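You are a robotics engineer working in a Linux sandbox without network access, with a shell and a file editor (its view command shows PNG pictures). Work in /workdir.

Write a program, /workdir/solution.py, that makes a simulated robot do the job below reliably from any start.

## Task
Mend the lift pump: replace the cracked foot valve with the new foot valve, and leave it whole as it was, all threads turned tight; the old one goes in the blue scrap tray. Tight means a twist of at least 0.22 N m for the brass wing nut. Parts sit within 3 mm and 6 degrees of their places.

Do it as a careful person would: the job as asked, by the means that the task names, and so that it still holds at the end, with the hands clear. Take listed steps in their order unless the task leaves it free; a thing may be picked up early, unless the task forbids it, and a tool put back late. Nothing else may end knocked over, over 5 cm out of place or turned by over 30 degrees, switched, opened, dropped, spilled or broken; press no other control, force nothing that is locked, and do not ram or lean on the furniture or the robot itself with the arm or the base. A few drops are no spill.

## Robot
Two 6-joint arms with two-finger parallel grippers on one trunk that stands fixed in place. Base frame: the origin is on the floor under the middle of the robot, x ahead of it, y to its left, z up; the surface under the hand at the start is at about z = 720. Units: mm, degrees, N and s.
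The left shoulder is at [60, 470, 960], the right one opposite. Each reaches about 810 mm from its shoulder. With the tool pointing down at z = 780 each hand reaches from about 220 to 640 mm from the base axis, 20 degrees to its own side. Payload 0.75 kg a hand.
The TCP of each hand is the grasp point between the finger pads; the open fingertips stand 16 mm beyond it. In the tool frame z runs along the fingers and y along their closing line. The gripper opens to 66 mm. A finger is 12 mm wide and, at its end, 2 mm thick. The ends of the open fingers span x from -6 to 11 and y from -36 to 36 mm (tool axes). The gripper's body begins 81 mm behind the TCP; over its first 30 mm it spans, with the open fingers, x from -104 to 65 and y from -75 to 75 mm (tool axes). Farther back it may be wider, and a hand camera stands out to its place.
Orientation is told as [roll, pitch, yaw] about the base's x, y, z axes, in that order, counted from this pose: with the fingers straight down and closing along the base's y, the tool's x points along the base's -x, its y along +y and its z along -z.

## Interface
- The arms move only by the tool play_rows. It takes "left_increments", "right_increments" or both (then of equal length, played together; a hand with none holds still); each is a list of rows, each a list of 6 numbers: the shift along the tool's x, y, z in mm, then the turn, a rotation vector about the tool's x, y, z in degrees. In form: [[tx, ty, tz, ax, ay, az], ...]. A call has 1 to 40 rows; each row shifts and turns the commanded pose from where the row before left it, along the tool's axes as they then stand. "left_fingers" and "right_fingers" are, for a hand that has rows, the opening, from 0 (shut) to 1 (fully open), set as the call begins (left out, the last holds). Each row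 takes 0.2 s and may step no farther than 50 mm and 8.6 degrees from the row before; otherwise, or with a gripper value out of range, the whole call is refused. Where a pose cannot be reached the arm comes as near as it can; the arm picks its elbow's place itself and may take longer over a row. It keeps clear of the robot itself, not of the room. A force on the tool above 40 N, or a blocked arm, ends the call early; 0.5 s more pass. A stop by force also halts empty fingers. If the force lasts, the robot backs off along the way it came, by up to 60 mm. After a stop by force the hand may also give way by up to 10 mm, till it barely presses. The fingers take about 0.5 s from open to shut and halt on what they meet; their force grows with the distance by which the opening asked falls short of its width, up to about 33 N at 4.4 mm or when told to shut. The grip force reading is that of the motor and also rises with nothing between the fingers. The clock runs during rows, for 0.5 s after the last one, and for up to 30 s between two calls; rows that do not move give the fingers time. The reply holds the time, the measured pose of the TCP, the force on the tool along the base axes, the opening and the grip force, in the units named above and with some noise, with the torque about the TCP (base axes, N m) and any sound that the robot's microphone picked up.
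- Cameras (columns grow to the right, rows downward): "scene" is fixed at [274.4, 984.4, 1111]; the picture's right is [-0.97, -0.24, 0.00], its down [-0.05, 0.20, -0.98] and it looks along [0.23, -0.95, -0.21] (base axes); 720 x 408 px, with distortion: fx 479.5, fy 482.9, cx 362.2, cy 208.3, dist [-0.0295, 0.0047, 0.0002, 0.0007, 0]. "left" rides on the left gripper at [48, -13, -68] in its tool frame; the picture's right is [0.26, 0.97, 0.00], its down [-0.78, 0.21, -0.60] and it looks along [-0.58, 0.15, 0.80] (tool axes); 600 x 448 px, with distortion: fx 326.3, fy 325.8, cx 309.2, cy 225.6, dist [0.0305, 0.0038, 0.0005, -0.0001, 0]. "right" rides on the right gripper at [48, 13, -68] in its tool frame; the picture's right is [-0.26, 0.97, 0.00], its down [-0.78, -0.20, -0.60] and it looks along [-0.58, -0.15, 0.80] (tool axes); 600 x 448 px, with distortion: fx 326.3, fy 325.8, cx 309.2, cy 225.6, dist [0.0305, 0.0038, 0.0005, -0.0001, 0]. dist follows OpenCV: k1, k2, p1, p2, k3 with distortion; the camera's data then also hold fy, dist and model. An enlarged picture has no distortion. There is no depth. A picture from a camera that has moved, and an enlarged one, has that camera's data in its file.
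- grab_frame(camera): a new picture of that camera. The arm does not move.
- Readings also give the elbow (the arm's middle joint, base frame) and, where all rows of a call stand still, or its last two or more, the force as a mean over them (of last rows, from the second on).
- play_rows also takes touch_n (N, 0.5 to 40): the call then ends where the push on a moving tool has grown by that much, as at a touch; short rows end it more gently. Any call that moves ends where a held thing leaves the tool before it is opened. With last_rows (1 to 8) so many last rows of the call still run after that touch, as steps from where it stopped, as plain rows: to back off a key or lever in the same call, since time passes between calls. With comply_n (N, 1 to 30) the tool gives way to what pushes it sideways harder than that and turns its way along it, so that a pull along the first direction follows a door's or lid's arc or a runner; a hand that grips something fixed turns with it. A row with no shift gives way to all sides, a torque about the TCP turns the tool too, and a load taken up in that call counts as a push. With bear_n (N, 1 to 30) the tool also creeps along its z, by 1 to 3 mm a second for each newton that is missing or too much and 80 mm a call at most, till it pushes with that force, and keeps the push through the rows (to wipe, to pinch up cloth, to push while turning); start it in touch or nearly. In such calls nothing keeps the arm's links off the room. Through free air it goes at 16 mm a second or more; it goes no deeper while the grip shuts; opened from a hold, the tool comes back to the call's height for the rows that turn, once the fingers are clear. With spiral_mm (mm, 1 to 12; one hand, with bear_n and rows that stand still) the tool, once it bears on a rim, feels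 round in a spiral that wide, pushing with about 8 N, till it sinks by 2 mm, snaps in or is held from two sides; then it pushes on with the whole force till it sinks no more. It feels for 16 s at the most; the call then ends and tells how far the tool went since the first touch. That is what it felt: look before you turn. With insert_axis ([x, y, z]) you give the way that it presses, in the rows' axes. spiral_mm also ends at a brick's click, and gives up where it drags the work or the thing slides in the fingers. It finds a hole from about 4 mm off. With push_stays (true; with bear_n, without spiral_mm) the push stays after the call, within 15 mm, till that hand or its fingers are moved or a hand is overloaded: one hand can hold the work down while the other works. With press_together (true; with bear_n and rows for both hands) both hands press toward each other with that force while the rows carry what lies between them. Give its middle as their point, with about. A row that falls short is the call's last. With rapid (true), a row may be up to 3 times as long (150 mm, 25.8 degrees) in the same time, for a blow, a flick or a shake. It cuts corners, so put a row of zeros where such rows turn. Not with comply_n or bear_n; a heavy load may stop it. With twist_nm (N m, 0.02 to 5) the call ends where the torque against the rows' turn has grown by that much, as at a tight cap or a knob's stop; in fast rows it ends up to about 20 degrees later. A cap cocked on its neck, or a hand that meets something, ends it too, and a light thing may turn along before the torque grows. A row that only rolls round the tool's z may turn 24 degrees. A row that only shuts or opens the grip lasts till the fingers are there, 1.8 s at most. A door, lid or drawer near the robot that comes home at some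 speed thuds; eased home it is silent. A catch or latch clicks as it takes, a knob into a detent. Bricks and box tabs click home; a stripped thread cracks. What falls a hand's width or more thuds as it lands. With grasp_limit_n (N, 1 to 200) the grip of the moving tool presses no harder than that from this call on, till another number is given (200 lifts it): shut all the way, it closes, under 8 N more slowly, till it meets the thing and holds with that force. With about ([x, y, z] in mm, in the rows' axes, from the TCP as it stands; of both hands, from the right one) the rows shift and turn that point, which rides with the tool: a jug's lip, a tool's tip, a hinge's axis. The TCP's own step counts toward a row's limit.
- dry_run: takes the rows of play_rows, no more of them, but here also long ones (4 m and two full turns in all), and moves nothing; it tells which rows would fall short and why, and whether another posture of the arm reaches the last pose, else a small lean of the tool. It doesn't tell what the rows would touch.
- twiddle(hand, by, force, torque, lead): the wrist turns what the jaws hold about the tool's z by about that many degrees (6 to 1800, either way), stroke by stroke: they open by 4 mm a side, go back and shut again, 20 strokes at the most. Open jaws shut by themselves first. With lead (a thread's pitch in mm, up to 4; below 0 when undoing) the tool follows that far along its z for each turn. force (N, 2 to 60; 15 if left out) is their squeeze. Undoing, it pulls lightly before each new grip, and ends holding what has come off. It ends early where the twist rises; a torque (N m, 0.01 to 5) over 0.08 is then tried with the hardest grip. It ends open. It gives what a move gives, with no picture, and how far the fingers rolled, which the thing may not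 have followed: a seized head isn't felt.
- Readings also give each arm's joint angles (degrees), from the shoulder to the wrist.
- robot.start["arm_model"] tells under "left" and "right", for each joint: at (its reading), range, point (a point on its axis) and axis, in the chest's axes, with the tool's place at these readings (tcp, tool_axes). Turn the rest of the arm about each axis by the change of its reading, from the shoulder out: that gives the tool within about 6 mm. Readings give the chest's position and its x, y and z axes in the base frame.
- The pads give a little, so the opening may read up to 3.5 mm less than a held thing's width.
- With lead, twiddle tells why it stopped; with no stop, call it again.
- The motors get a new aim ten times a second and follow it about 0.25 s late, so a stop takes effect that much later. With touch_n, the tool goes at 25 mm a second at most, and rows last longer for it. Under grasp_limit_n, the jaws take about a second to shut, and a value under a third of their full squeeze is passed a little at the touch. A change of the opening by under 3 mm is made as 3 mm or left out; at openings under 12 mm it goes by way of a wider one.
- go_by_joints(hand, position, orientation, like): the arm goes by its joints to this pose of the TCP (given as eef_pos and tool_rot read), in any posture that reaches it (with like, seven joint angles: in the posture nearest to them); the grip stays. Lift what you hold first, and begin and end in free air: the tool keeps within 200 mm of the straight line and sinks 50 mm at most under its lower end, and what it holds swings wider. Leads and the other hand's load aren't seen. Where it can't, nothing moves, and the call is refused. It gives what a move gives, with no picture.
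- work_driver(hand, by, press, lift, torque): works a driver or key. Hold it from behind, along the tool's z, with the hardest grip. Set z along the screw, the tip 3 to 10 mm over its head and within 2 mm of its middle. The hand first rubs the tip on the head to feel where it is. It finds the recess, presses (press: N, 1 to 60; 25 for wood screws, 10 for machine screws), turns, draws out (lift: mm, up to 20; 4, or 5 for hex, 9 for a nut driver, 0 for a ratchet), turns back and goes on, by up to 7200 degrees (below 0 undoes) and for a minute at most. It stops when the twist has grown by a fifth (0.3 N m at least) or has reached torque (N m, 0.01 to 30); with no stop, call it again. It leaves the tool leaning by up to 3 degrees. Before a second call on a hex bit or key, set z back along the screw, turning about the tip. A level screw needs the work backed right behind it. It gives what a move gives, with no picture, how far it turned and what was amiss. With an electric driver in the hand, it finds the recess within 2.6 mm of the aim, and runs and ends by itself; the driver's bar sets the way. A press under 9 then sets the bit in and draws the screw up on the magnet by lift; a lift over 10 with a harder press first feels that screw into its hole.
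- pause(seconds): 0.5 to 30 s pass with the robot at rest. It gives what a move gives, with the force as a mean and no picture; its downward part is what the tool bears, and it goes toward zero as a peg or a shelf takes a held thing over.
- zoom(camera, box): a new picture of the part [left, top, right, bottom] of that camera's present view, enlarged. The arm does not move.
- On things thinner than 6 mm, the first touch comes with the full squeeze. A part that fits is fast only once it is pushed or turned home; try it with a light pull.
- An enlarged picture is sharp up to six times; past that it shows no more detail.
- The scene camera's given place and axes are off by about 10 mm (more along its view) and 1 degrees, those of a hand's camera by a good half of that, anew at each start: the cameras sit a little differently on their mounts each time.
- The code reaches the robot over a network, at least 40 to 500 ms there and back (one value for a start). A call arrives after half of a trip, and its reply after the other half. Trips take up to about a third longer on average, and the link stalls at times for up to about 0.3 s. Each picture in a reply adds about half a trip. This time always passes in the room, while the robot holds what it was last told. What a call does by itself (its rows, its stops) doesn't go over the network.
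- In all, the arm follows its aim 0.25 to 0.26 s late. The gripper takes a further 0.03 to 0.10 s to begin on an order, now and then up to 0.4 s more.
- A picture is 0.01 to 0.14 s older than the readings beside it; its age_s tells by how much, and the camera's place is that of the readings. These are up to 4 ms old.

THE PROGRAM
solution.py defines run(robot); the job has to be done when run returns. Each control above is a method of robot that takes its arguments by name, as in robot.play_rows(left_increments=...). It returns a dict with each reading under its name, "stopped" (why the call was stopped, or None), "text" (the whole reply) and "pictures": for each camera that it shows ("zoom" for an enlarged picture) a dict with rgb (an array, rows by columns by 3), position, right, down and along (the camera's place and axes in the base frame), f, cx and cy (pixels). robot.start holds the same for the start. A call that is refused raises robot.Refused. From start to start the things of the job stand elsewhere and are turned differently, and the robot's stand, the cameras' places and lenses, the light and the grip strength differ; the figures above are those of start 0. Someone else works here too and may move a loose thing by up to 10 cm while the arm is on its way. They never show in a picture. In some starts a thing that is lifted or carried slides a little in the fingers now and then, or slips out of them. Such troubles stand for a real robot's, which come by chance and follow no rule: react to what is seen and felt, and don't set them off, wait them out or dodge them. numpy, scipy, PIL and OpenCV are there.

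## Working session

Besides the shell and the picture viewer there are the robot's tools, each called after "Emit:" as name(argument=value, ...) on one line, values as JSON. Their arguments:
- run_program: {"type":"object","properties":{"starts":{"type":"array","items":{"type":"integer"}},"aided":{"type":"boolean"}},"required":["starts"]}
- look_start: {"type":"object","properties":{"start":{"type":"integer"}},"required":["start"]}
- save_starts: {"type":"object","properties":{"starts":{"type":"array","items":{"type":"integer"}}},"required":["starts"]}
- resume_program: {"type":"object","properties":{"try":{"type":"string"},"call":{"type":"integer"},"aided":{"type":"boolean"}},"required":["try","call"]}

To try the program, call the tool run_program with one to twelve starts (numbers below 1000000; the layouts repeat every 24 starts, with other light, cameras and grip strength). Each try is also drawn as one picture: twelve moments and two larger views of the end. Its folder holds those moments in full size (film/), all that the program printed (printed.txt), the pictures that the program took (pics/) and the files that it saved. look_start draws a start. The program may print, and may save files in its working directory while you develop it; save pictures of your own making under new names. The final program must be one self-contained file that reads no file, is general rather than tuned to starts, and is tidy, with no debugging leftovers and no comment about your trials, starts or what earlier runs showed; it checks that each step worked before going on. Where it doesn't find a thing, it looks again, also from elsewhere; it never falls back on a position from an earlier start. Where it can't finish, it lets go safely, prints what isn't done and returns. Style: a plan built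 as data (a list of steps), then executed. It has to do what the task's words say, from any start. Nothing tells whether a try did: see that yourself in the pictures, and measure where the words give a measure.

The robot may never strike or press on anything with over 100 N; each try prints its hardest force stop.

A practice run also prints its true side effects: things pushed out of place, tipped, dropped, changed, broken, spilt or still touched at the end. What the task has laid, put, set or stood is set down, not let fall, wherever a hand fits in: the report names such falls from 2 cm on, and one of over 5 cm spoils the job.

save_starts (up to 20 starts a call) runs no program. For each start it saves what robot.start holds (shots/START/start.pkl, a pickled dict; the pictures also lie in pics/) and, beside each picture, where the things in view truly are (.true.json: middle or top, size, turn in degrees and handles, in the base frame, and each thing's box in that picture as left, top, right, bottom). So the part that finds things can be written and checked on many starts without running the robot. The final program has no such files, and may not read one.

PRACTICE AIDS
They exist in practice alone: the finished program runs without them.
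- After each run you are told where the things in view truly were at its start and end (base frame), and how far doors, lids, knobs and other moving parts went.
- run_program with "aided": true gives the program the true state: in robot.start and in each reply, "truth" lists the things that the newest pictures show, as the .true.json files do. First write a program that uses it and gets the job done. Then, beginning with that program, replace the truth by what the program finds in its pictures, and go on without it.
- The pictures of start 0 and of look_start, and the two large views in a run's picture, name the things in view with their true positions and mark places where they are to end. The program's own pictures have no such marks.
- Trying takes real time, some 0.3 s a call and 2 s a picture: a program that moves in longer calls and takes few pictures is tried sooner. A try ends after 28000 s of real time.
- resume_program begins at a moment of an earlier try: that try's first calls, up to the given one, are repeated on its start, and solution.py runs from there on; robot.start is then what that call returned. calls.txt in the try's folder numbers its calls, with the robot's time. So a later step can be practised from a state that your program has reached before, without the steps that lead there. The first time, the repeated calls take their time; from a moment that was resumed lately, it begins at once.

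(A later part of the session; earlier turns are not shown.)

```bash
cd /workdir && cat src/f_bench.py
```

```text
# ---------------------------------------------------------------- knowing where things are

# How far a part may be from where it is thought to be: along and about x, y and z.
SEATED = np.array([0.7, 0.7, 0.4, 0.3, 0.3, 2.0])
SHIFTED = np.array([1.5, 1.5, 3.0, 1.0, 1.0, 5.0])
ON_ROD = np.array([0.3, 0.3, 0.5, 0.3, 0.3, 12.0])
SLIDING = np.array([0.7, 0.7, 5.0, 0.3, 0.3, 0.0])
ON_TABLE = np.array([10.0, 10.0, 0.0, 0.0, 0.0, 10.0])
FALLEN = np.array([10.0, 10.0, 0.5, 2.5, 2.5, 18.0])
RIDING = np.array([0.4, 0.4, 0.3, 0.3, 0.3, 3.0])
HANGING = np.array([0.7, 0.7, 3.0, 1.5, 0.5, 2.0])
IN_HAND = np.array([2.0, 0.8, 2.0, 1.0, 2.5, 4.0])  # in the tool's axes, at the fingertips
HAND = "hand"

# The hand keeps out from behind the pump, where the leaflet leans, and off the robot's own stand.
BEHIND_PUMP = np.array([(0.55 * z, y, z) for z in range(0, 340, 14) for y in range(-350, 351, 14)])
OWN_STAND = np.array([(x, y, z) for y in range(-640, 641, 16)
                      for x, z in ((185, 790), (185, 815), (185, 840), (160, 840), (140, 840), (140, 880), (140, 920))])


class Bench:
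    """Where each part is thought to be: in the world, in the hand, or riding on another part."""

    def __init__(self, arm):
        self.arm, self.carriers = arm, {}
        self.places = {name: seat for name, seat in SEATS.items() if name != "new valve"}

    def where(self, name, places=None, tool=None):
        T, carrier = (places or self.places)[name], self.carriers.get(name)
        if carrier == HAND:
            return (self.arm.tool if tool is None else tool) @ T
        return T if carrier is None else self.where(carrier, places, tool) @ T

    def put(self, name, T, carrier=None):
        """Notes that a part has this pose in the world and from now on moves with the carrier."""
        frame = self.arm.tool if carrier == HAND else self.where(carrier) if carrier else np.eye(4)
        self.places[name], self.carriers[name] = inv(frame) @ T, carrier

    def riders(self, carrier):
        direct = [name for name, its in self.carriers.items() if its == carrier]
        return direct + [name for rider in direct for name in self.riders(rider)]

    def fit(self, shot, loose, guess, error, eye=None):
        """Fits the camera and the loose parts, each free by its six spreads, to a picture."""
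        view, q = shot
        calibration = self.arm.calibration
        camera, root, mount = calibration.camera(q), calibration.root, calibration.mount()
        known = {**self.places, **guess}
        traced = list(dict.fromkeys([*loose, *(rider for name in loose for rider in self.riders(name)), "base"]))
        names = traced + [name for name in known if name not in traced]
        spreads = np.array([FALLEN if spread is ON_TABLE and not stands(known[name]) else spread
                            for name, spread in loose.items()]).reshape(-1, 6)
        pivots = [TIP if loose[name] is IN_HAND else known[name][:3, 3] for name in loose]
        fingers = finger_bodies(mount, self.arm.opening)

        def places(x):
            moves = np.zeros(spreads.shape)
            moves[spreads > 0] = x[6:] * spreads[spreads > 0]
            return {**known, **{name: pose(pivot + move[:3], move[3:]) @ shifted(known[name], -pivot)
                                for name, move, pivot in zip(loose, moves, pivots)}}

        def bodies(x):
            there, moved = camera @ nudge(root @ x[:6]), places(x)
            tool, from_world = there @ inv(mount), inv(there)
            return [(SHAPES[name], from_world @ self.where(name, moved, tool)) for name in names] + fingers

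        x = np.zeros(6 + np.count_nonzero(spreads))
        if eye is not None:
            x[:6] = np.linalg.solve(root, six(inv(camera) @ eye))
        reaches = narrowing(view, norm(apply(bodies(x)[0][1], BOUNDS[names[0]].middle)), error)
        fit = Fit(view, bodies, len(traced), x, reaches)
        fit.names, fit.places, fit.guess = traced, places(fit.x), guess
        fit.own = {name: [traced.index(part) for part in (name, *self.riders(name))] for name in traced}
        return fit

    def look(self, loose, error=4.0, guesses=({},), shot=None, eye=None):
        """Takes in what a picture shows of the loose parts. Gives the names of those that it shows.

        Of several guesses at the first part the best is taken; the first wins if it is good or nearly as good.
        """
        shot = shot or self.arm.picture()
        calibration, fits = self.arm.calibration, []
        calibration.expect(shot[1])
        for guess in guesses:
            seats = {name: SEATS[name] for name in loose if loose[name] is SEATED}
            fits.append(self.fit(shot, loose, {**seats, **guess}, error, eye))
            own = fits[0].own[fits[0].names[0]]
            if fits[0].share(own) > 0.8:
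                break
        fit = max(fits, key=lambda f: f.merit(own) + 3 * (f is fits[0]))
        seen = [name for name in loose if fit.shows(fit.own[name])]
        if len(seen) < len(loose):
            guess = {name: T for name, T in fit.guess.items() if name in seen}
            fit = self.fit(shot, {name: loose[name] for name in seen}, guess, error, eye)
        if not fit.shows():
            return []
        mount = calibration.mount()
        calibration.learn(fit.x[:6], fit.cov[:6, :6])
        for name in seen:
            in_hand = self.carriers.get(name) == HAND
            self.places[name] = (calibration.mount() @ inv(mount) if in_hand else np.eye(4)) @ fit.places[name]
        return seen + ["base"] * fit.shows(fit.own["base"])

    def over_tray(self, point):
        return "tray" in self.places and np.all(np.abs(apply(inv(self.where("tray")), point)[:2]) < TRAY)

    def unexplained(self, name, shot):
        """Which pixels show neither the fingers nor a known thing other than this part, the plate or the tray."""
        (view, q), calibration = shot, self.arm.calibration
        from_world = inv(calibration.camera(q))
        bodies = [(SHAPES[other], from_world @ self.where(other)) for other in self.places
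                  if other != name and other not in self.riders(name)]
        grid = np.stack(np.meshgrid(*(np.arange(1.5, n, 4) for n in view.size)), -1)
        paint = cast(bodies + finger_bodies(calibration.mount(), self.arm.opening), view.rays(grid.reshape(-1, 2)))[1]
        free = np.isin(paint, (NONE, WOOD, PAPER, BLUE)).reshape(grid.shape[:2]).astype(np.float32)
        return cv2.resize(cv2.erode(free, np.ones((3, 3))), view.rgb.shape[1::-1])

    def hints(self, name, shot, middle, reach):
        """Where on the table, the plate or the tray, within reach of the middle, a picture has a part's colours."""
        camera, marks, places = self.arm.calibration.camera(shot[1]), MARKS.get(name) or MARKS[kind_of(name)], []
        for x, y in spots(shot[0], camera, marks, middle, reach, 3, self.unexplained(name, shot)):
            low = np.array([x, y, 0.0])
            high = low + (camera[:3, 3] - low) * PLATE_TOP / camera[2, 3]
            if (np.abs(low[:2]) - PLATE).max() > 0:
                places.append(low + (0, 0, TRAY_FLOOR * (name != "tray" and self.over_tray(low))))
            if (np.abs(high[:2]) - PLATE).max() < 5:
                places.append(high)
        return places

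    def spot(self, name, shot, places, guesses=()):
        """Tries a loose part in these poses, and in all that it may have at each of the places."""
        error = 4 + BOUNDS[name].radius / 4
        return any(name in self.look({name: ON_TABLE}, error, [{name: T} for T in (*guesses, *rests(name, place))], shot)
                   for place in places)

    def obstacles(self, but=()):
        """Points on all that stands about, but for these parts and what the hand carries."""
        skipped = {*but, *self.riders(HAND), *(rider for name in but for rider in self.riders(name))}
        farthest = max(self.where(name)[0, 3] for name in self.places if name not in self.riders(HAND))
        return np.vstack([BEHIND_PUMP + (max(80, farthest + 35), 0, 0), apply(self.arm.calibration.stand(), OWN_STAND),
                          *(apply(self.where(name), SKINS[name]) for name in self.places if name not in skipped)])

    def room(self, tool, opening, points, cargo=()):
        """How near the hand at a pose, and the cargo in it, comes to the points."""
        local = apply(inv(tool), points[norm(points - tool[:3, 3]) < 280])
        beside = np.c_[local[:, 0], np.abs(local[:, 1]) - opening / 2, local[:, 2]]
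        body = HANDS[self.arm.hand]
        lowest = min(apply(tool, hull.points)[:, 2].min() for hull in body)
        return min(lowest, *(hull.distance(local) for hull in body), *(hull.distance(beside) for hull in FINGERS[1]),
                   *(BOUNDS[name].distance(apply(inv(self.where(name, tool=np.eye(4))), local)) for name in cargo))

    def is_narrow(self, tool, opening):
        return self.room(tool, opening, self.obstacles(), self.riders(HAND)) < 11

    def travel(self, goal, opening=None):
        """Goes up as little as needed, across, and down to the goal."""
        arm, points, cargo = self.arm, self.obstacles(), self.riders(HAND)
        start, widest = arm.tool, max(arm.opening, opening or 0)
        for height in max(start[2, 3], goal[2, 3]) + np.arange(0, 330, 15):
            up, over = raised(start, height - start[2, 3]), raised(goal, height - goal[2, 3])
            if all(self.room(T, widest, points, cargo) > 12 for T in arm.line(up, over, 100)):
                break
        else:
            raise Trouble("the hand finds no free way")
        if height > start[2, 3] and self.is_narrow(start, arm.opening):
            arm.move(up, speed=70)
            up = arm.tool
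        if height > goal[2, 3] and self.is_narrow(goal, opening or arm.opening):
            arm.move(up, over, opening=opening)
            arm.settle(arm.within_reach(over), 1.0)
            arm.move(goal, speed=60)
        else:
            arm.move(up, over, goal, opening=opening)
```

```bash
cd /workdir && cat src/g_hand.py
```

```text
# ---------------------------------------------------------------- handling parts

class Grip(NamedTuple):
    tips: float  # height of the fingertips over the part's underside
    forward: float  # where the part's axis lies on the tool's x
    width: float
    opening: float
    approach: float  # how far over the grip the fingers are clear of the part
    weight: float = 0.0
    yaws: tuple = tuple(range(0, 360, 15))


GRIPS = {
    "knob": Grip(18, 3, 34.5, 60, 24),
    "plunger": Grip(119, 3, 9, 34, 17),
    "nut": Grip(5, 0, 17.3, 49, 22, yaws=(90, 270)),
    "barrel": Grip(85, 2, 55, FULL_OPENING, 34, 5.5, (90, 270)),
    "valve": Grip(13, 3, 20.5, 33, 16, yaws=tuple(range(0, 360, 5))),
}
# For a part that lies anyhow: the height on its axis at which it is widest, and how far off the fingers are clear of it.
WAISTS = {"knob": (25, 36), "nut": (17, 28), "valve": (2, 44)}
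SEARCH_PLACES = np.array([(-170, 40), (-110, -260), (-110, 230), (-230, -120), (20, 170), (20, -170)])
LEANS = (0, -6, -12, -16, -20, -24, -28)


def hand_at(x, y, tips, yaw, lean=0.0, forward=0.0):
    """The tool's pose with its fingertips at this height, leant about their closing line."""
    return upright(x, y, tips, yaw) @ pose(turn=(0, lean, 0)) @ DOWN @ pose((-forward, 0, -TIP[2]))


def grasp_of(name, yaw, lean):
    """The tool's pose in a part's own frame."""
    grip = GRIPS[kind_of(name)]
    return hand_at(0, 0, grip.tips, yaw, lean, grip.forward)


def any_way_round(T):
    return [T @ upright(0, 0, 0, yaw) for yaw in range(0, 360, 5)]


class Handler:
    """Finds, takes, carries and places parts."""

    def __init__(self, arm):
        self.arm, self.bench, self.grip = arm, Bench(arm), GRIPS["knob"]

    @property
    def held(self):
        return next(iter(self.bench.riders(HAND)), None)

    def grips(self):
        """Whether the fingers are as far apart as the part between them is wide."""
        return abs(self.arm.opening - self.grip.width) < 4

    def is_loose(self, name):
        """Whether a part is neither on the pump nor in the hand."""
        return name not in SEATS or name != self.held and norm(gap(self.bench.where(name), SEATS[name])[:2]) > 12

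    def in_seat(self, name, within=2.5):
        return norm(gap(self.bench.where(name), SEATS[name])[:3]) < within and name not in self.bench.riders(HAND)

    def anchors(self):
        """The pump's parts that are in their seats; they help to tell where the camera is."""
        return {name: SEATED for name in ("head", "barrel") if self.in_seat(name, 6)}

    # ---- seeing

    def watch(self, point, tips, yaws=range(0, 360, 30)):
        """Takes a picture of a point on the table from this height."""
        points = self.bench.obstacles()
        views = [hand_at(point[0], point[1], tips, yaw, forward=-back) for yaw in yaws for back in (55, 120)]
        best = max(views, key=lambda T: self.ease(T, self.arm.opening, points, self.bench.riders(HAND), 0.1))
        self.bench.travel(best, None if self.held else FULL_OPENING)
        return self.arm.picture()

    def find(self, name):
        """Seeks a loose part: where it was last, wherever its colours show, and all over the space by the pump."""
        ahead, visited = list(SEARCH_PLACES), []
        if name in self.bench.places:
            last = self.bench.where(name)[:2, 3]
            ahead = [last, *sorted(ahead, key=lambda place: norm(place - last))]
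        ahead *= 2
        while ahead and len(visited) < 18:
            place = ahead.pop(0)
            again = any(norm(place - other) < 30 for other in visited)
            visited.append(place)
            try:
                shot = self.watch(place, 260, (-90, 90)) if again else self.watch(place, 170)
            except Slip:
                raise
            except Trouble:
                continue
            hints = [hint for hint in self.bench.hints(name, shot, place, 330) if hint[0] < 170]
            if self.bench.spot(name, shot, hints):
                return
            ahead = [hint[:2] for hint in hints[:1] if all(norm(hint[:2] - other) > 40 for other in visited)] + ahead
        raise Trouble(f"the {name} is nowhere to be seen")

    def sight(self, name):
        """Looks for a part at or near its known place."""
        bench, shot = self.bench, self.arm.picture()
        there = bench.where(name)
        if self.is_loose(name):
            place = (*middle_of(name, there)[:2], apply(there, SKINS[name])[:, 2].min())
            return bench.spot(name, shot, [place], [there]) or bench.spot(name, shot, bench.hints(name, shot, place, 130))
        if kind_of(name) == "nut":
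            on_rod = upright(*SEATS[name][:2, 3], there[2, 3], yaw_of(there))
            guesses = [{name: on_rod @ upright(0, 0, 0, yaw)} for yaw in (0, -25, 25, -55, 55, 90)]
            return name in bench.look({name: ON_ROD, **self.anchors()}, 3, guesses, shot)
        anchors = {other: SEATED for other in self.anchors() if other not in (name, *bench.riders(name))}
        if name in ("plunger", "knob"):
            heights = [there[2, 3] - SEATS[name][2, 3], *np.linspace(0, PLUNGER_STROKE, 7)]
            return name in bench.look({name: SLIDING, **anchors}, 4, [{name: raised(SEATS[name], h)} for h in heights], shot)
        return name in bench.look({name: SEATED if self.in_seat(name, 6) else SHIFTED, **anchors}, shot=shot)

    def locate(self, name):
        if not self.sight(name):
            self.find(name)

    def check_hold(self, others=None):
        """Measures how the held part sits in the fingers."""
        bench, name = self.bench, self.held
        loose = {name: IN_HAND, **({"head": RIDING} if name == "barrel" else {}), **(others or {})}
        swung = [{name: pose(TIP, (0, angle, 0)) @ shifted(bench.places[name], -TIP)} for angle in (0, -12, 12, -24, 24)]
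        if not (self.grips() and (name in bench.look(loose, 4) or name in bench.look(loose, 8, swung))):
            raise Trouble(f"the {name} is not in the fingers as it should be")

    # ---- choosing

    def ease(self, tool, opening, points, cargo=(), strain=3.0):
        """How well the hand fits at a pose: its room in mm, less for a long reach or a far turn of the wrist."""
        arm, roll = self.arm, self.arm.roll_at(tool)
        return (min(self.bench.room(tool, opening, points, cargo), 22) - strain * max(0, arm.stretch(tool) - arm.REACH + 2)
                - 3 * max(0, abs(roll) - 160) - 0.01 * abs(roll) - 0.015 * abs(roll - arm.q[5]))

    def upright_grasp(self, name, destinations=(), rise=30.0):
        """The most upright grasp that has room, and reach to rise this far, here and at one of the destinations."""
        grip, points, there = GRIPS[kind_of(name)], self.bench.obstacles([name]), self.bench.where(name)

        def ease(tool):
            return min(self.ease(raised(tool, height), grip.opening, points) for height in (0, rise))

        rated = []
        for lean in LEANS:
            grasps = sorted((grasp_of(name, yaw, lean) for yaw in grip.yaws), key=lambda G: -ease(there @ G))
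            for G in grasps[:1 if len(grip.yaws) > 2 else 2]:
                both = min(ease(there @ G), max(max(ease(T @ G) for T in destinations or [there]), -4))
                rated.append((min(both, 8) + 0.02 * both - 0.12 * abs(lean), ease(there @ G), G))
            if max(entry[0] for entry in rated) > 5:
                break
        _, room, grasp = max(rated, key=lambda entry: entry[0])
        if room < (1 if self.is_loose(name) and kind_of(name) in WAISTS else -6):
            raise Cramped(f"the hand has no room at the {name}")
        return grip, grasp

    def most_promising(self, rated, what):
        """Of (rating, tool pose, thing), the thing with the best rating whose pose the joints can take."""
        for rating, tool, thing in sorted(rated, key=lambda entry: -entry[0]):
            if rating > -25 and self.arm.spare_travel(tool) > 6:
                return thing
        raise Trouble(f"the hand has no room to {what}")

    def rough_grasp(self, name):
        """Any grasp that has room; best, on a fallen part, is one across its axis and leant the way it has fallen."""
        (waist, approach), points, there = WAISTS[kind_of(name)], self.bench.obstacles([name]), self.bench.where(name)
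        body, tilt, rated = apply(there, SKINS[name]), tilt_of(there), []
        heading = np.degrees(np.arctan2(there[1, 2], there[0, 2])) if 25 < tilt < 155 else yaw_of(there)
        for turn in range(0, 360, 30):
            across = turn % 180 == 0 and not stands(there)
            point = apply(there, (0, 0, waist)) if across else middle_of(name, there)
            for lean in range(-42, 43, 7):
                tool = hand_at(*point, heading + turn, lean, 3) @ pose((0, 0, 8))
                tool = raised(tool, max(0, body[:, 2].min() - 1 - apply(tool, FINGERS[1][0].points)[:, 2].min()))
                local = apply(inv(tool), body)
                opening = min(FULL_OPENING, 2 * np.abs(local[np.abs(local[:, 0] - 3) < 14, 1]).max() + 16)
                ease = min(self.ease(tool @ pose((0, 0, -back)), opening, points) for back in (0, approach + 25))
                gain = -50 - abs(lean) / 4 if not across else abs(lean) if tilt > 155 else lean * np.cos(np.radians(turn))
                rating = min(3 * ease, 12 + 0.1 * ease) + 0.2 * min(gain, max(tilt - 55, 0))
                rated.append((rating, tool, (Grip(waist, 3, np.nan, opening, approach), inv(there) @ tool)))
        return self.most_promising(rated, f"take the {name}")

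    def most_upright(self, name, place):
        """The most nearly upright pose in which the hand can bring the held part to a place."""
        points, rated = self.bench.obstacles(), []
        for yaw in range(0, 360, 20):
            for lean in range(-48, 49, 6):
                T = resting(name, hand_at(0, 0, 0, yaw, lean) @ self.bench.places[name], place)
                tool = self.tool_for(name, T)
                next_grasp = hand_at(*place[:2], 15, yaw, -0.8 * lean)
                ease = min(self.ease(G, self.grip.opening, points) for G in (tool, tool if stands(T) else next_grasp))
                rated.append((min(3 * ease, 15 + 0.1 * ease) - 0.15 * tilt_of(T) - 0.02 * abs(lean), tool, T))
        return self.most_promising(rated, f"stand the {name} up")

    def free_place(self, name, margin=0.0):
        """A place on the table near the pump that leaves the hand room, both there and at all other things."""
        arm, bench, tall = self.arm, self.bench, name == "barrel"
        points = np.vstack([apply(bench.where(other), SKINS[other])[::3] for other in bench.places
                            if other not in bench.riders(HAND)])
        need, rated = np.where(points[:, 2] > 70, 105, 55) + 50 * tall + margin, []
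        for x, y in ((x, y) for x in range(-260, 1, 20) for y in range(-260, 301, 20)):
            ahead = apply(inv(arm.calibration.stand()), (x, y, 0))[0]
            stretch = arm.stretch(hand_at(x, y, 100 + 100 * tall, 0))
            spare = min((norm(points[:, :2] - (x, y)) - need).min(), ahead - 310 - margin,
                        arm.REACH - 25 - margin - stretch, stretch - 290)
            rated.append((min(spare, 15) * 4 - 0.5 * np.hypot(x, y), x, y))
        return np.array([*max(rated)[1:], 0.0])

    def tool_for(self, name, T):
        """The tool's pose that gives the held part, or one that rides on it, this pose."""
        return T @ inv(self.bench.where(name, tool=np.eye(4)))

    def easiest(self, name, poses, strain=3.0):
        points = self.bench.obstacles()
        return max(poses, key=lambda T: self.ease(self.tool_for(name, T), self.grip.opening, points, strain=strain))

    # ---- taking

    def adjust(self, goal, within, name):
        """Moves the hand a short way to a goal over a part, as exactly as the room about it allows."""
        arm, bench = self.arm, self.bench
        goal = arm.within_reach(goal)
        if bench.room(raised(goal, 15), arm.opening, bench.obstacles([name]), bench.riders(HAND)) > 11:
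            return arm.settle(goal, within)
        for _ in range(3):
            off = gap(arm.tool, goal)
            if norm(off[:2]) > max(within, 1.2) or abs(off[2]) > 2:
                arm.move(goal, speed=40)

    def touch_up(self, goal):
        """Makes good what the joints' friction has left of a way to a goal."""
        for _ in range(2):
            off = gap(self.arm.tool, goal)
            if norm(off[:2]) > 1.6 or abs(off[2]) > 2.2:
                self.arm.feel(goal)

    def close_in(self, name, choose):
        """Brings the open fingers round a part, looking twice on the way. `choose` gives the grip and the grasp."""
        arm, bench = self.arm, self.bench
        stood = stands(bench.where(name))

        def hover(height):
            tool = bench.where(name) @ grasp
            return raised(tool, height) if grip in GRIPS.values() or not self.is_loose(name) else tool @ pose((0, 0, -height))

        def is_still_there(within):
            before = hover(0)
            self.locate(name)
            if stands(bench.where(name)) != stood:
                raise Trouble(f"the {name} does not lie as it seemed to")
            off = gap(before, hover(0))
            return norm(off[:3]) < within and norm(off[3:]) < 20 and norm(gap(arm.tool, before)[:3]) < grip.approach + 45

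        for _ in range(6):
            grip, grasp = choose()
            self.grip = grip
            bench.travel(hover(grip.approach + 25), grip.opening)
            if is_still_there(20):
                self.adjust(hover(grip.approach), 1.5, name)
                if is_still_there(5):
                    self.adjust(hover(grip.approach), 1.2, name)
                    arm.feel(hover(0), speed=40)
                    return self.touch_up(hover(0))
        raise Trouble(f"the hand could not be lined up with the {name}")

    def shut_on(self, name):
        self.arm.grip(0)
        if not self.grips():
            raise Trouble(f"the fingers missed the {name}")

    def hold(self, name):
        """Notes that the part is in the hand, midway between the fingers."""
        self.bench.put(name, self.bench.where(name), HAND)
        self.bench.places[name][1, 3] -= middle_of(name, self.bench.places[name])[1]
        self.arm.load = self.grip.weight

    def reach_for(self, name, destinations=(), rise=30.0):
        """Shuts the fingers on a part that stands upright."""
        self.close_in(name, lambda: self.upright_grasp(name, destinations, rise))
        self.shut_on(name)

    def is_handy(self, name):
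        """Whether a part stands upright where the hand has room for it."""
        try:
            return stands(self.bench.where(name)) and bool(self.upright_grasp(name))
        except Cramped:
            return False

    def make_handy(self, name):
        """Brings a loose part into the open and stands it up: it is taken leaning one way and set down leaning the other."""
        for _ in range(7):
            if kind_of(name) not in WAISTS or not self.is_loose(name) or self.is_handy(name):
                return
            self.close_in(name, lambda: self.rough_grasp(name))
            if self.arm.grip(0) > 3:
                self.hold(name)
                self.arm.move(raised(self.arm.tool, 35), speed=60)
                self.lay_aside()
            else:
                self.back_off()
            self.locate(name)
        raise Trouble(f"the {name} could not be stood up in the open")

    def pick_up(self, name, destinations=(), rise=30.0):
        """Lifts a part, unless it is in the hand already."""
        if self.held != name:
            self.make_handy(name)
            self.reach_for(name, destinations, rise)
            self.hold(name)
            self.arm.move(raised(self.arm.tool, 28), speed=60)
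        self.check_hold()

    # ---- placing

    def back_off(self):
        """Opens the fingers and draws them up clear of the part."""
        arm = self.arm
        arm.load = 0.0
        arm.relax()
        arm.grip(self.grip.opening)
        arm.move(raised(arm.tool, self.grip.approach + 12), speed=60)

    def set_down(self, name, place, by_sight=True):
        """Lowers the held part till it rests in this pose, and lets it go."""
        arm, bench = self.arm, self.bench
        floor = apply(place, SKINS[name])[:, 2].min()
        bench.travel(self.tool_for(name, raised(place, 36)))
        if by_sight:
            self.check_hold()
        arm.move(self.tool_for(name, raised(place, 10)), speed=60)
        sunk = raised(arm.tool, floor - 5 - apply(bench.where(name), SKINS[name])[:, 2].min())
        arm.load = 0.0
        arm.feel(sunk)
        there = bench.where(name)
        turn = upright(0, 0, 0, yaw_of(there)) if stands(place) else there
        bench.put(name, resting(name, turn, (*middle_of(name, there)[:2], floor)))
        self.back_off()

    def park(self, name):
        """Sees to it that a part which is off the pump stands on the table."""
        if self.held == name:
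            self.set_down(name, self.easiest(name, any_way_round(pose(self.free_place(name)))))
        self.locate(name)
        self.make_handy(name)

    def line_up(self, name, T, within, others=None):
        """Brings the held part to a pose in free air, by sight."""
        for _ in range(4):
            self.check_hold(others)
            off = gap(self.bench.where(name), T)
            if norm(off[:2]) < within and abs(off[2]) < 2.5 and norm(off[3:]) < 1.5:
                return
            self.adjust(self.tool_for(name, T), within * 0.7, name)

    def insert(self, name, seat, force, within):
        """Lowers the held part to its seat, feeling round where it stays on a rim. Tells whether it is in."""
        arm, bench = self.arm, self.bench
        arm.feel(raised(arm.tool, seat[2, 3] - bench.where(name)[2, 3]), speed=20)
        arm.bear(-force - arm.load)
        if bench.where(name)[2, 3] > seat[2, 3] + within:
            arm.seek(force)
            arm.bear(-force - arm.load)
        self.check_hold(self.anchors())
        off = gap(bench.where(name), seat)
        return abs(off[2]) < within and norm(off[:2]) < 3.5

    def lay_aside(self):
        """Sets the held part down at a free place, as nearly upright as the hand can."""
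        name = self.held
        self.set_down(name, self.most_upright(name, self.free_place(name, 45)), by_sight=False)

    def recover(self, trouble, afresh):
        """Gets the hand clear after a trouble, and finds a part that has left the fingers.

        A part that is still held is kept, unless the step is to begin afresh or the hold has changed.
        """
        arm, bench, name = self.arm, self.bench, self.held
        if name is None:
            return self.back_off()
        if arm.opening > 3 and not isinstance(trouble, Slip):
            arm.feel(raised(arm.tool, 15))
            if self.grips() and not afresh:
                return
            self.lay_aside()
        else:
            there = bench.where(name)
            seated = norm(gap(there, SEATS[name])[:2]) < 12
            height = THREAD_TOP if kind_of(name) == "nut" else SEATS[name][2, 3]
            bench.put(name, upright(*there[:2, 3], height if seated else 0, yaw_of(there)))
            self.back_off()
        self.locate(name)
```

```bash
cd /workdir && cat src/h_job.py
```

```text
# ---------------------------------------------------------------- the job

TIGHT_READING = 0.65  # N m at the wrist, its friction included: well over the 0.22 that a nut needs
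BARREL_LIFT, BARREL_EXIT = 34.0, (-100, 0, 5)
NUTS = ("left nut", "right nut")


def start_looking(robot):
    """Finds the pump, takes the nearer arm for the work, and learns where its camera sits."""
    arms = [Arm(robot, hand) for hand in ("left", "right")]
    for view, doubt in first_views(robot, arms):
        fit = find_pump(view, raised(view.given, -TABLE_Z), doubt, (500, 0), 550, range(0, 360, 45))
        if fit:
            break
    else:
        raise Trouble("the pump is nowhere to be seen")
    arm, idle = sorted(arms, key=lambda a: norm(a.shoulder[:2] - fit.pump[:2, 3]))
    if abs(idle.tool[1, 3] - idle.shoulder[1]) > 100:
        idle.move(hand_at(380, idle.shoulder[1], max(idle.tool[2, 3] - TIP[2], 300), 0))
    arm.calibration = Calibration(arm.chain, raised(fit.pump, TABLE_Z), arm.given_mount, np.eye(6))
    return arm


def first_views(robot, arms):
    """Pictures of the table, from more and more places, with how far off each camera may be."""
    scene, hand = [10, 10, 12, 1, 1, 1], [10, 10, 10, 3, 3, 3]
    yield View(robot.start["pictures"]["scene"]), scene
    yield View(robot.grab_frame(camera="scene")["pictures"]["scene"]), scene
    for share in (0.7, 0.35, 1.0):
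        for arm in arms:
            arm.move(hand_at(330, share * arm.shoulder[1], 330, 0))
            yield arm.picture()[0], hand


class Job(Handler):
    """The steps of the repair. Each raises Trouble unless it has worked."""

    def measure_pump(self):
        """Learns where the camera sits on the hand, and where the hand truly is, from all sides of the pump."""
        arm, bench = self.arm, self.bench
        for x, y, yaw in ((-150, 0, 0), (-130, 130, -60), (-130, -130, 60), (-220, 0, 0)):
            arm.move(hand_at(x, y, 280, yaw), opening=FULL_OPENING)
            shots = [(arm.picture(), arm.opening)]
            arm.grip(24)
            shots.append((arm.picture(), arm.opening))
            arm.grip(FULL_OPENING)
            mount = find_mount([(shot[0], opening) for shot, opening in shots], arm.given_mount)
            (view, q), _ = shots[0]
            fit = mount and find_pump(view, arm.calibration.tool(q) @ mount[0], [4, 4, 4, 3, 3, 3], (0, 0), 250, (0, -25, 25))
            if fit:
                break
        else:
            raise Trouble("the hand's camera does not find the pump")
        arm.calibration = Calibration(arm.chain, inv(arm.calibration.stand()) @ fit.pump, *mount)
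        good = "base" in bench.look(self.anchors(), shot=(view, q), eye=inv(fit.pump) @ fit.camera)
        for x, y, tips, yaw in ((-60, 130, 225, -75), (-90, -110, 225, 75), (-120, 0, 190, 0)):
            bench.travel(hand_at(x, y, tips, yaw))
            good += "base" in bench.look(self.anchors(), 12)
        if good < 3:
            raise Trouble("the pictures of the pump do not agree")

    def take_off(self, name, loosen):
        """Frees a part from the pump, unless it is free already, and stands it on the table."""
        if self.held != name and not self.is_loose(name):
            loosen(self, name)
        self.park(name)

    def pull_off(self, knob):
        """The knob is a push fit: it draws the plunger up to the head, then comes off."""
        arm, bench = self.arm, self.bench
        self.reach_for(knob, rise=SEATS[knob][2, 3] + PLUNGER_STROKE + 32 - bench.where(knob)[2, 3])
        self.hold(knob)
        start = raised(arm.tool, SEATS[knob][2, 3] - bench.where(knob)[2, 3])
        bench.put("plunger", raised(SEATS["plunger"], PLUNGER_STROKE))
        arm.load = 4.0
        arm.feel(raised(start, PLUNGER_STROKE))
        arm.load = 0.0
        for pull in (15, 20, 25, 30, 34):
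            if arm.bear(pull, 5) or arm.tool[2, 3] > start[2, 3] + PLUNGER_STROKE + 12:
                break
        if arm.tool[2, 3] < start[2, 3] + PLUNGER_STROKE + 8:
            bench.put(knob, raised(SEATS[knob], PLUNGER_STROKE))
            raise Trouble("the knob does not come off")
        arm.move(raised(start, PLUNGER_STROKE + 32))
        self.check_hold()

    def lower_plunger(self):
        """Pushes the plunger down by its rod, harder and harder, till it stands on the foot valve."""
        arm, bench, seat = self.arm, self.bench, SEATS["plunger"]
        for _ in range(4):
            self.reach_for("plunger", [seat], 0)
            bottom = raised(arm.tool, seat[2, 3] - bench.where("plunger")[2, 3])
            arm.load = -4.0
            arm.feel(bottom, speed=25)
            arm.load = 0.0
            for force in (8, 12, 16, 20, 24):
                before = arm.tool[2, 3]
                arm.bear(-force)
                if arm.tool[2, 3] < bottom[2, 3] + 1 and arm.tool[2, 3] > before - 1:
                    break
            bench.put("plunger", raised(seat, max(0, arm.tool[2, 3] - bottom[2, 3])))
            self.back_off()
            if self.sight("plunger") and self.in_seat("plunger", 2.5):
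                return
        raise Trouble("the plunger does not go down")

    def nut_grasp(self, nut, way):
        """The grasp across a nut's wings that leaves the wrist most room to turn this way, leant if it is far off."""
        arm, there, grip = self.arm, self.bench.where(nut), GRIPS["nut"]
        tools = [arm.within_reach(there @ grasp_of(nut, yaw, 0)) for yaw in grip.yaws]
        tool = min((T for T in tools if abs(arm.roll_at(T)) < arm.ROLL), key=lambda T: way * arm.roll_at(T))
        return grip._replace(opening=34) if lean_of(tool) > 4 else grip, inv(there) @ raised(tool, 0.05 * lean_of(tool))

    def grip_nut(self, nut, way):
        """Takes a nut anew for a stroke this way. Upright fingers just roll back round it; leaning ones are lifted."""
        grip, grasp = self.nut_grasp(nut, way)
        at_nut = norm(gap(self.arm.tool, self.bench.where(nut) @ grasp)[:3]) < 12
        if at_nut and grip == GRIPS["nut"]:
            self.roll_back(nut, way)
        else:
            if at_nut:
                self.back_off()
            self.close_in(nut, lambda: self.nut_grasp(nut, way))
        self.shut_on(nut)

    def roll_back(self, nut, way):
        arm, bench = self.arm, self.bench
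        arm.relax()
        arm.grip(GRIPS["nut"].opening)
        for first in (True, False):
            goal = bench.where(nut) @ self.nut_grasp(nut, way)[1]
            angle = arm.roll_at(goal) - arm.roll_at(arm.tool)
            if abs(angle) > 6:
                arm.roll(angle)
            if first and not self.sight(nut):
                raise Trouble(f"the {nut} is not seen on its tie rod")
        self.touch_up(goal)

    def turn(self, nut, angle, **options):
        """Turns the gripped nut by this angle, or as far as the wrist can. Gives why it stopped, if it did."""
        arm, bench = self.arm, self.bench
        before, there = arm.q[5], bench.where(nut)
        stopped = arm.roll(np.clip(angle, -arm.ROLL - before, arm.ROLL - before), **options)
        done = arm.q[5] - before
        height = np.clip(there[2, 3] + PITCH * done / 360, SEATS[nut][2, 3], THREAD_TOP)
        bench.put(nut, upright(*SEATS[nut][:2, 3], height, yaw_of(there) + done))
        return stopped

    def comes_off(self, nut):
        """Tries a light pull on the gripped nut."""
        arm, bench = self.arm, self.bench
        arm.relax()
        tool, there = arm.tool, bench.where(nut)
        arm.bear(7)
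        if arm.tool[2, 3] < tool[2, 3] + 5:
            arm.relax()
            return False
        bench.put(nut, arm.tool @ inv(tool) @ there)
        self.hold(nut)
        arm.feel(raised(tool, 30))
        return True

    def unscrew(self, nut):
        for _ in range(20):
            self.grip_nut(nut, 1)
            self.turn(nut, 360)
            if self.bench.where(nut)[2, 3] > THREAD_TOP - 1.5 and self.comes_off(nut):
                return self.check_hold()
        raise Trouble(f"the {nut} does not come off")

    def lift_out(self, barrel):
        """Lifts the barrel till its head is off the tie rods, then draws it out between them."""
        arm, bench = self.arm, self.bench
        for name in ("head", "plunger"):
            bench.put(name, bench.where(barrel) @ inv(SEATS[barrel]) @ SEATS[name], barrel)
        self.reach_for(barrel, rise=BARREL_LIFT)
        self.hold(barrel)
        for _ in range(3):
            arm.feel(raised(arm.tool, SEATS[barrel][2, 3] + BARREL_LIFT - bench.where(barrel)[2, 3]))
            self.check_hold()
            if bench.where("head")[2, 3] > ROD_TOP + 7:
                return arm.move(shifted(arm.tool, BARREL_EXIT), speed=80)
        raise Trouble("the barrel does not come up")

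    def is_scrapped(self):
        there = self.bench.where("old valve")
        return self.held != "old valve" and self.bench.over_tray(middle_of("old valve", there)) and there[2, 3] < 35

    def scrap_old_valve(self):
        bench, name = self.bench, "old valve"
        if self.held != name:
            if self.is_scrapped() and not stands(bench.where(name)):
                return
            self.find("tray")
        self.pick_up(name)
        for _ in range(5):
            tray = bench.where("tray")
            places = [T for x in (0, -6, 6) for y in (0, -15, 15) for T in any_way_round(tray @ upright(x, y, TRAY_FLOOR))[::3]]
            place = self.easiest(name, places, strain=0.3)
            bench.travel(self.tool_for(name, raised(place, 90)))
            self.locate("tray")
            if norm(gap(tray, bench.where("tray"))[:2]) < 12:
                break
        else:
            raise Trouble("the hand could not be lined up with the tray")
        self.set_down(name, bench.where("tray") @ inv(tray) @ place)
        self.locate(name)
        if not self.is_scrapped():
            raise Trouble("the old valve is not in the tray")

    def fit_in(self, name, hover, force, within):
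        """Takes a round part, lines it up this high over its seat, and lowers it in."""
        arm, bench = self.arm, self.bench
        self.pick_up(name, any_way_round(SEATS[name]))
        seat = self.easiest(name, any_way_round(raised(SEATS[name], hover + 10))) @ pose((0, 0, -hover - 10))
        bench.travel(self.tool_for(name, raised(seat, hover + 10)))
        for _ in range(4):
            self.line_up(name, raised(seat, hover), 1.1, self.anchors())
            over = arm.tool
            if self.insert(name, seat, force, within):
                bench.put(name, bench.where(name))
                return self.back_off()
            arm.feel(over)
        raise Trouble(f"the {name} does not go into its place")

    def seat_new_valve(self):
        self.fit_in("new valve", 18, 4, 2.5)
        if not (self.sight("new valve") and self.in_seat("new valve")):
            raise Trouble("the new valve is not in its seat")

    def head_is_threaded(self):
        """Whether both ears of the head are down over the tie rods, not hanging on their ends."""
        if "head" not in self.bench.look({"head": HANGING}, 5):
            raise Trouble("the head is not seen")
        return apply(self.bench.where("head"), [(0, side * ROD_Y, 0) for side in SIDES])[:, 2].max() < ROD_TOP - 2

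    def thread_head(self):
        """Lowers the barrel till the head that rides on it has taken both tie rods."""
        arm, bench = self.arm, self.bench
        for _ in range(5):
            self.line_up("head", upright(0, 0, ROD_TOP + 6), 0.8)
            over, riding = arm.tool, bench.places["head"]
            arm.feel(raised(over, ROD_TOP - 6 - bench.where("head")[2, 3]), speed=20)
            for radius in (2.0, 3.5, None):
                if self.head_is_threaded():
                    return
                if radius:
                    arm.rub(radius)
            arm.feel(over)
            bench.places["head"] = riding
        raise Trouble("the head does not go over the tie rods")

    def seat_barrel(self):
        arm, bench, name = self.arm, self.bench, "barrel"
        if self.held != name and not self.is_loose(name):
            self.lift_out(name)
        self.pick_up(name, [SEATS[name]], BARREL_LIFT)
        over = raised(SEATS["head"], BARREL_LIFT)
        bench.travel(shifted(self.tool_for("head", over), BARREL_EXIT))
        self.check_hold()
        arm.move(raised(self.tool_for("head", over), 5), speed=60)
        self.thread_head()
        for _ in range(4):
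            arm.feel(self.tool_for(name, raised(SEATS[name], 12)), speed=20)
            if self.insert(name, SEATS[name], 6, 2.5):
                break
        else:
            raise Trouble("the barrel does not go into its seat")
        for part in ("head", name):
            bench.put(part, bench.where(part))
        bench.put("plunger", SEATS["plunger"])
        self.back_off()
        if not all(self.sight(part) and self.in_seat(part) for part in ("head", name)):
            raise Trouble("the barrel and its head are not down")

    def start_nut(self, nut):
        """Sets a nut on its tie rod and turns it till the thread holds."""
        arm, bench = self.arm, self.bench
        if self.held != nut and not self.is_loose(nut):
            self.unscrew(nut)
        ways = any_way_round(upright(*SEATS[nut][:2, 3], THREAD_TOP))
        self.pick_up(nut, ways[::3], 25)
        start = self.easiest(nut, [T for T in ways if -10 < arm.roll_at(self.tool_for(nut, T)) < 160])
        bench.travel(self.tool_for(nut, raised(start, 25)))
        for _ in range(5):
            self.line_up(nut, raised(start, 8), 1.0, self.anchors())
            over = arm.tool
            if not self.insert(nut, start, 6, 1.3):
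                arm.feel(raised(over, 4))
                continue
            self.turn(nut, -180)
            if not self.comes_off(nut):
                return
        raise Trouble(f"the {nut} does not take its thread")

    def run_down(self, nut):
        """Runs a nut down to just over the head, which one tight nut alone would tip."""
        def angle_left():
            return (self.bench.where(nut)[2, 3] - SEATS[nut][2, 3] - 0.25) / PITCH * 360

        for _ in range(20):
            self.grip_nut(nut, -1)
            if angle_left() < 20 or self.turn(nut, -angle_left(), twist_nm=0.25) or angle_left() < 10:
                return self.back_off()
        raise Trouble(f"the {nut} does not run down")

    def is_tight(self, nut):
        """Turns the gripped nut on in small steps till the wrist feels the full twist."""
        for _ in range(20):
            if abs(self.arm.reading("wrist_torque")[2]) > TIGHT_READING:
                return True
            self.turn(nut, -4)
        return False

    def tighten(self, nut):
        for _ in range(20):
            self.grip_nut(nut, -1)
            near = self.bench.where(nut)[2, 3] < SEATS[nut][2, 3] + 2
            if self.turn(nut, -360, step=10 if near else 23, twist_nm=0.25) and self.is_tight(nut):
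                break
        else:
            raise Trouble(f"the {nut} does not get tight")
        self.back_off()
        if not (self.sight(nut) and self.in_seat(nut, 1.5)):
            raise Trouble(f"the {nut} is tight but not down")

    def put_knob_on(self):
        self.arm.heard.clear()
        if self.held == "knob" or self.is_loose("knob"):
            self.fit_in("knob", 23, 8, 8)

    def press_knob(self):
        """Presses on the knob with shut fingertips, harder and harder, till it snaps home."""
        arm, bench = self.arm, self.bench
        tip = bench.where("knob")[2, 3] + SKINS["knob"][:, 2].max()
        top = arm.within_reach(hand_at(0, 0, tip, yaw_of(arm.tool), forward=TIP[0]))
        bench.travel(raised(top, 12), 0)
        self.adjust(raised(top, 8), 1.5, "knob")
        arm.feel(top, speed=20)
        for force in (8, 14, 20, 26, 31, 35):
            if any("snap" in sound for sound in arm.heard) or arm.bear(-force, 4):
                break
        arm.relax()
        arm.move(raised(top, 30), speed=60)
        arm.grip(FULL_OPENING)
        if not (self.sight("knob") and self.in_seat("knob", 2.5)):
            raise Trouble("the knob is not home")

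    def check_tray(self):
        for name in ("tray", "old valve"):
            self.find(name)
        if not self.is_scrapped():
            self.scrap_old_valve()

    def inspect(self):
        """Looks the pump over from three sides, and leaves the hand clear of all."""
        bench, parts = self.bench, ["barrel", "head", "knob", *NUTS]
        seen = set()
        for x, y, yaw in ((-90, -110, 60), (-60, 130, -75), (-130, 0, 0)):
            bench.travel(hand_at(x, y, 250, yaw))
            seen |= set(bench.look({name: ON_ROD if name in NUTS else SHIFTED for name in parts}))
        for name in parts:
            askew = name in ("barrel", "head") and abs(yaw_of(bench.where(name))) > 6
            if name not in seen or askew or not self.in_seat(name, 3):
                raise Trouble(f"the {name} is not in its place")

    def let_go(self):
        """Leaves the hand empty and clear when the job cannot be finished."""
        if self.held and self.arm.opening > 3:
            self.lay_aside()
        else:
            self.back_off()
        self.bench.travel(hand_at(-130, 0, 250, 0))


PLAN = [
    ("measure the pump", Job.measure_pump),
    ("find the new valve", Job.find, "new valve"),
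    ("find the tray", Job.find, "tray"),
    ("pull the knob off", Job.take_off, "knob", Job.pull_off),
    ("push the plunger down", Job.lower_plunger),
    ("unscrew the left wing nut", Job.take_off, "left nut", Job.unscrew),
    ("unscrew the right wing nut", Job.take_off, "right nut", Job.unscrew),
    ("lift off the barrel with its head and plunger", Job.take_off, "barrel", Job.lift_out),
    ("lay the cracked valve in the tray", Job.scrap_old_valve),
    ("seat the new valve", Job.seat_new_valve),
    ("put the barrel back with its head and plunger", Job.seat_barrel),
    ("start the left wing nut", Job.start_nut, "left nut"),
    ("run the left wing nut down", Job.run_down, "left nut"),
    ("start the right wing nut", Job.start_nut, "right nut"),
    ("screw the right wing nut tight", Job.tighten, "right nut"),
    ("screw the left wing nut tight", Job.tighten, "left nut"),
    ("try the right wing nut again", Job.tighten, "right nut"),
    ("put the knob on the plunger", Job.put_knob_on),
    ("press the knob home", Job.press_knob),
    ("see that the cracked valve lies in the tray", Job.check_tray),
    ("look the pump over", Job.inspect),
]
TRIES = 6


def attempt(job, step, things, refused):
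    """Tries a step till it works. Gives the last trouble if it never does."""
    trouble = None
    for number in range(TRIES):
        try:
            if trouble:
                job.recover(trouble, afresh=number % 2 == 0)
            step(job, *things)
            return None
        except (Trouble, refused) as error:
            trouble = error
            print(f"  {trouble}")
    return trouble


def run(robot):
    try:
        job = Job(start_looking(robot))
    except (Trouble, robot.Refused) as trouble:
        return print(f"Nothing is done: {trouble}.")
    for number, (words, step, *things) in enumerate(PLAN):
        print(words)
        trouble = attempt(job, step, things, robot.Refused)
        if trouble:
            attempt(job, Job.let_go, (), robot.Refused)
            return print(f"Stopped: {trouble}. Not done: {'; '.join(words for words, *_ in PLAN[number:])}.")
    print("The pump is mended and the cracked valve lies in the tray.")
```

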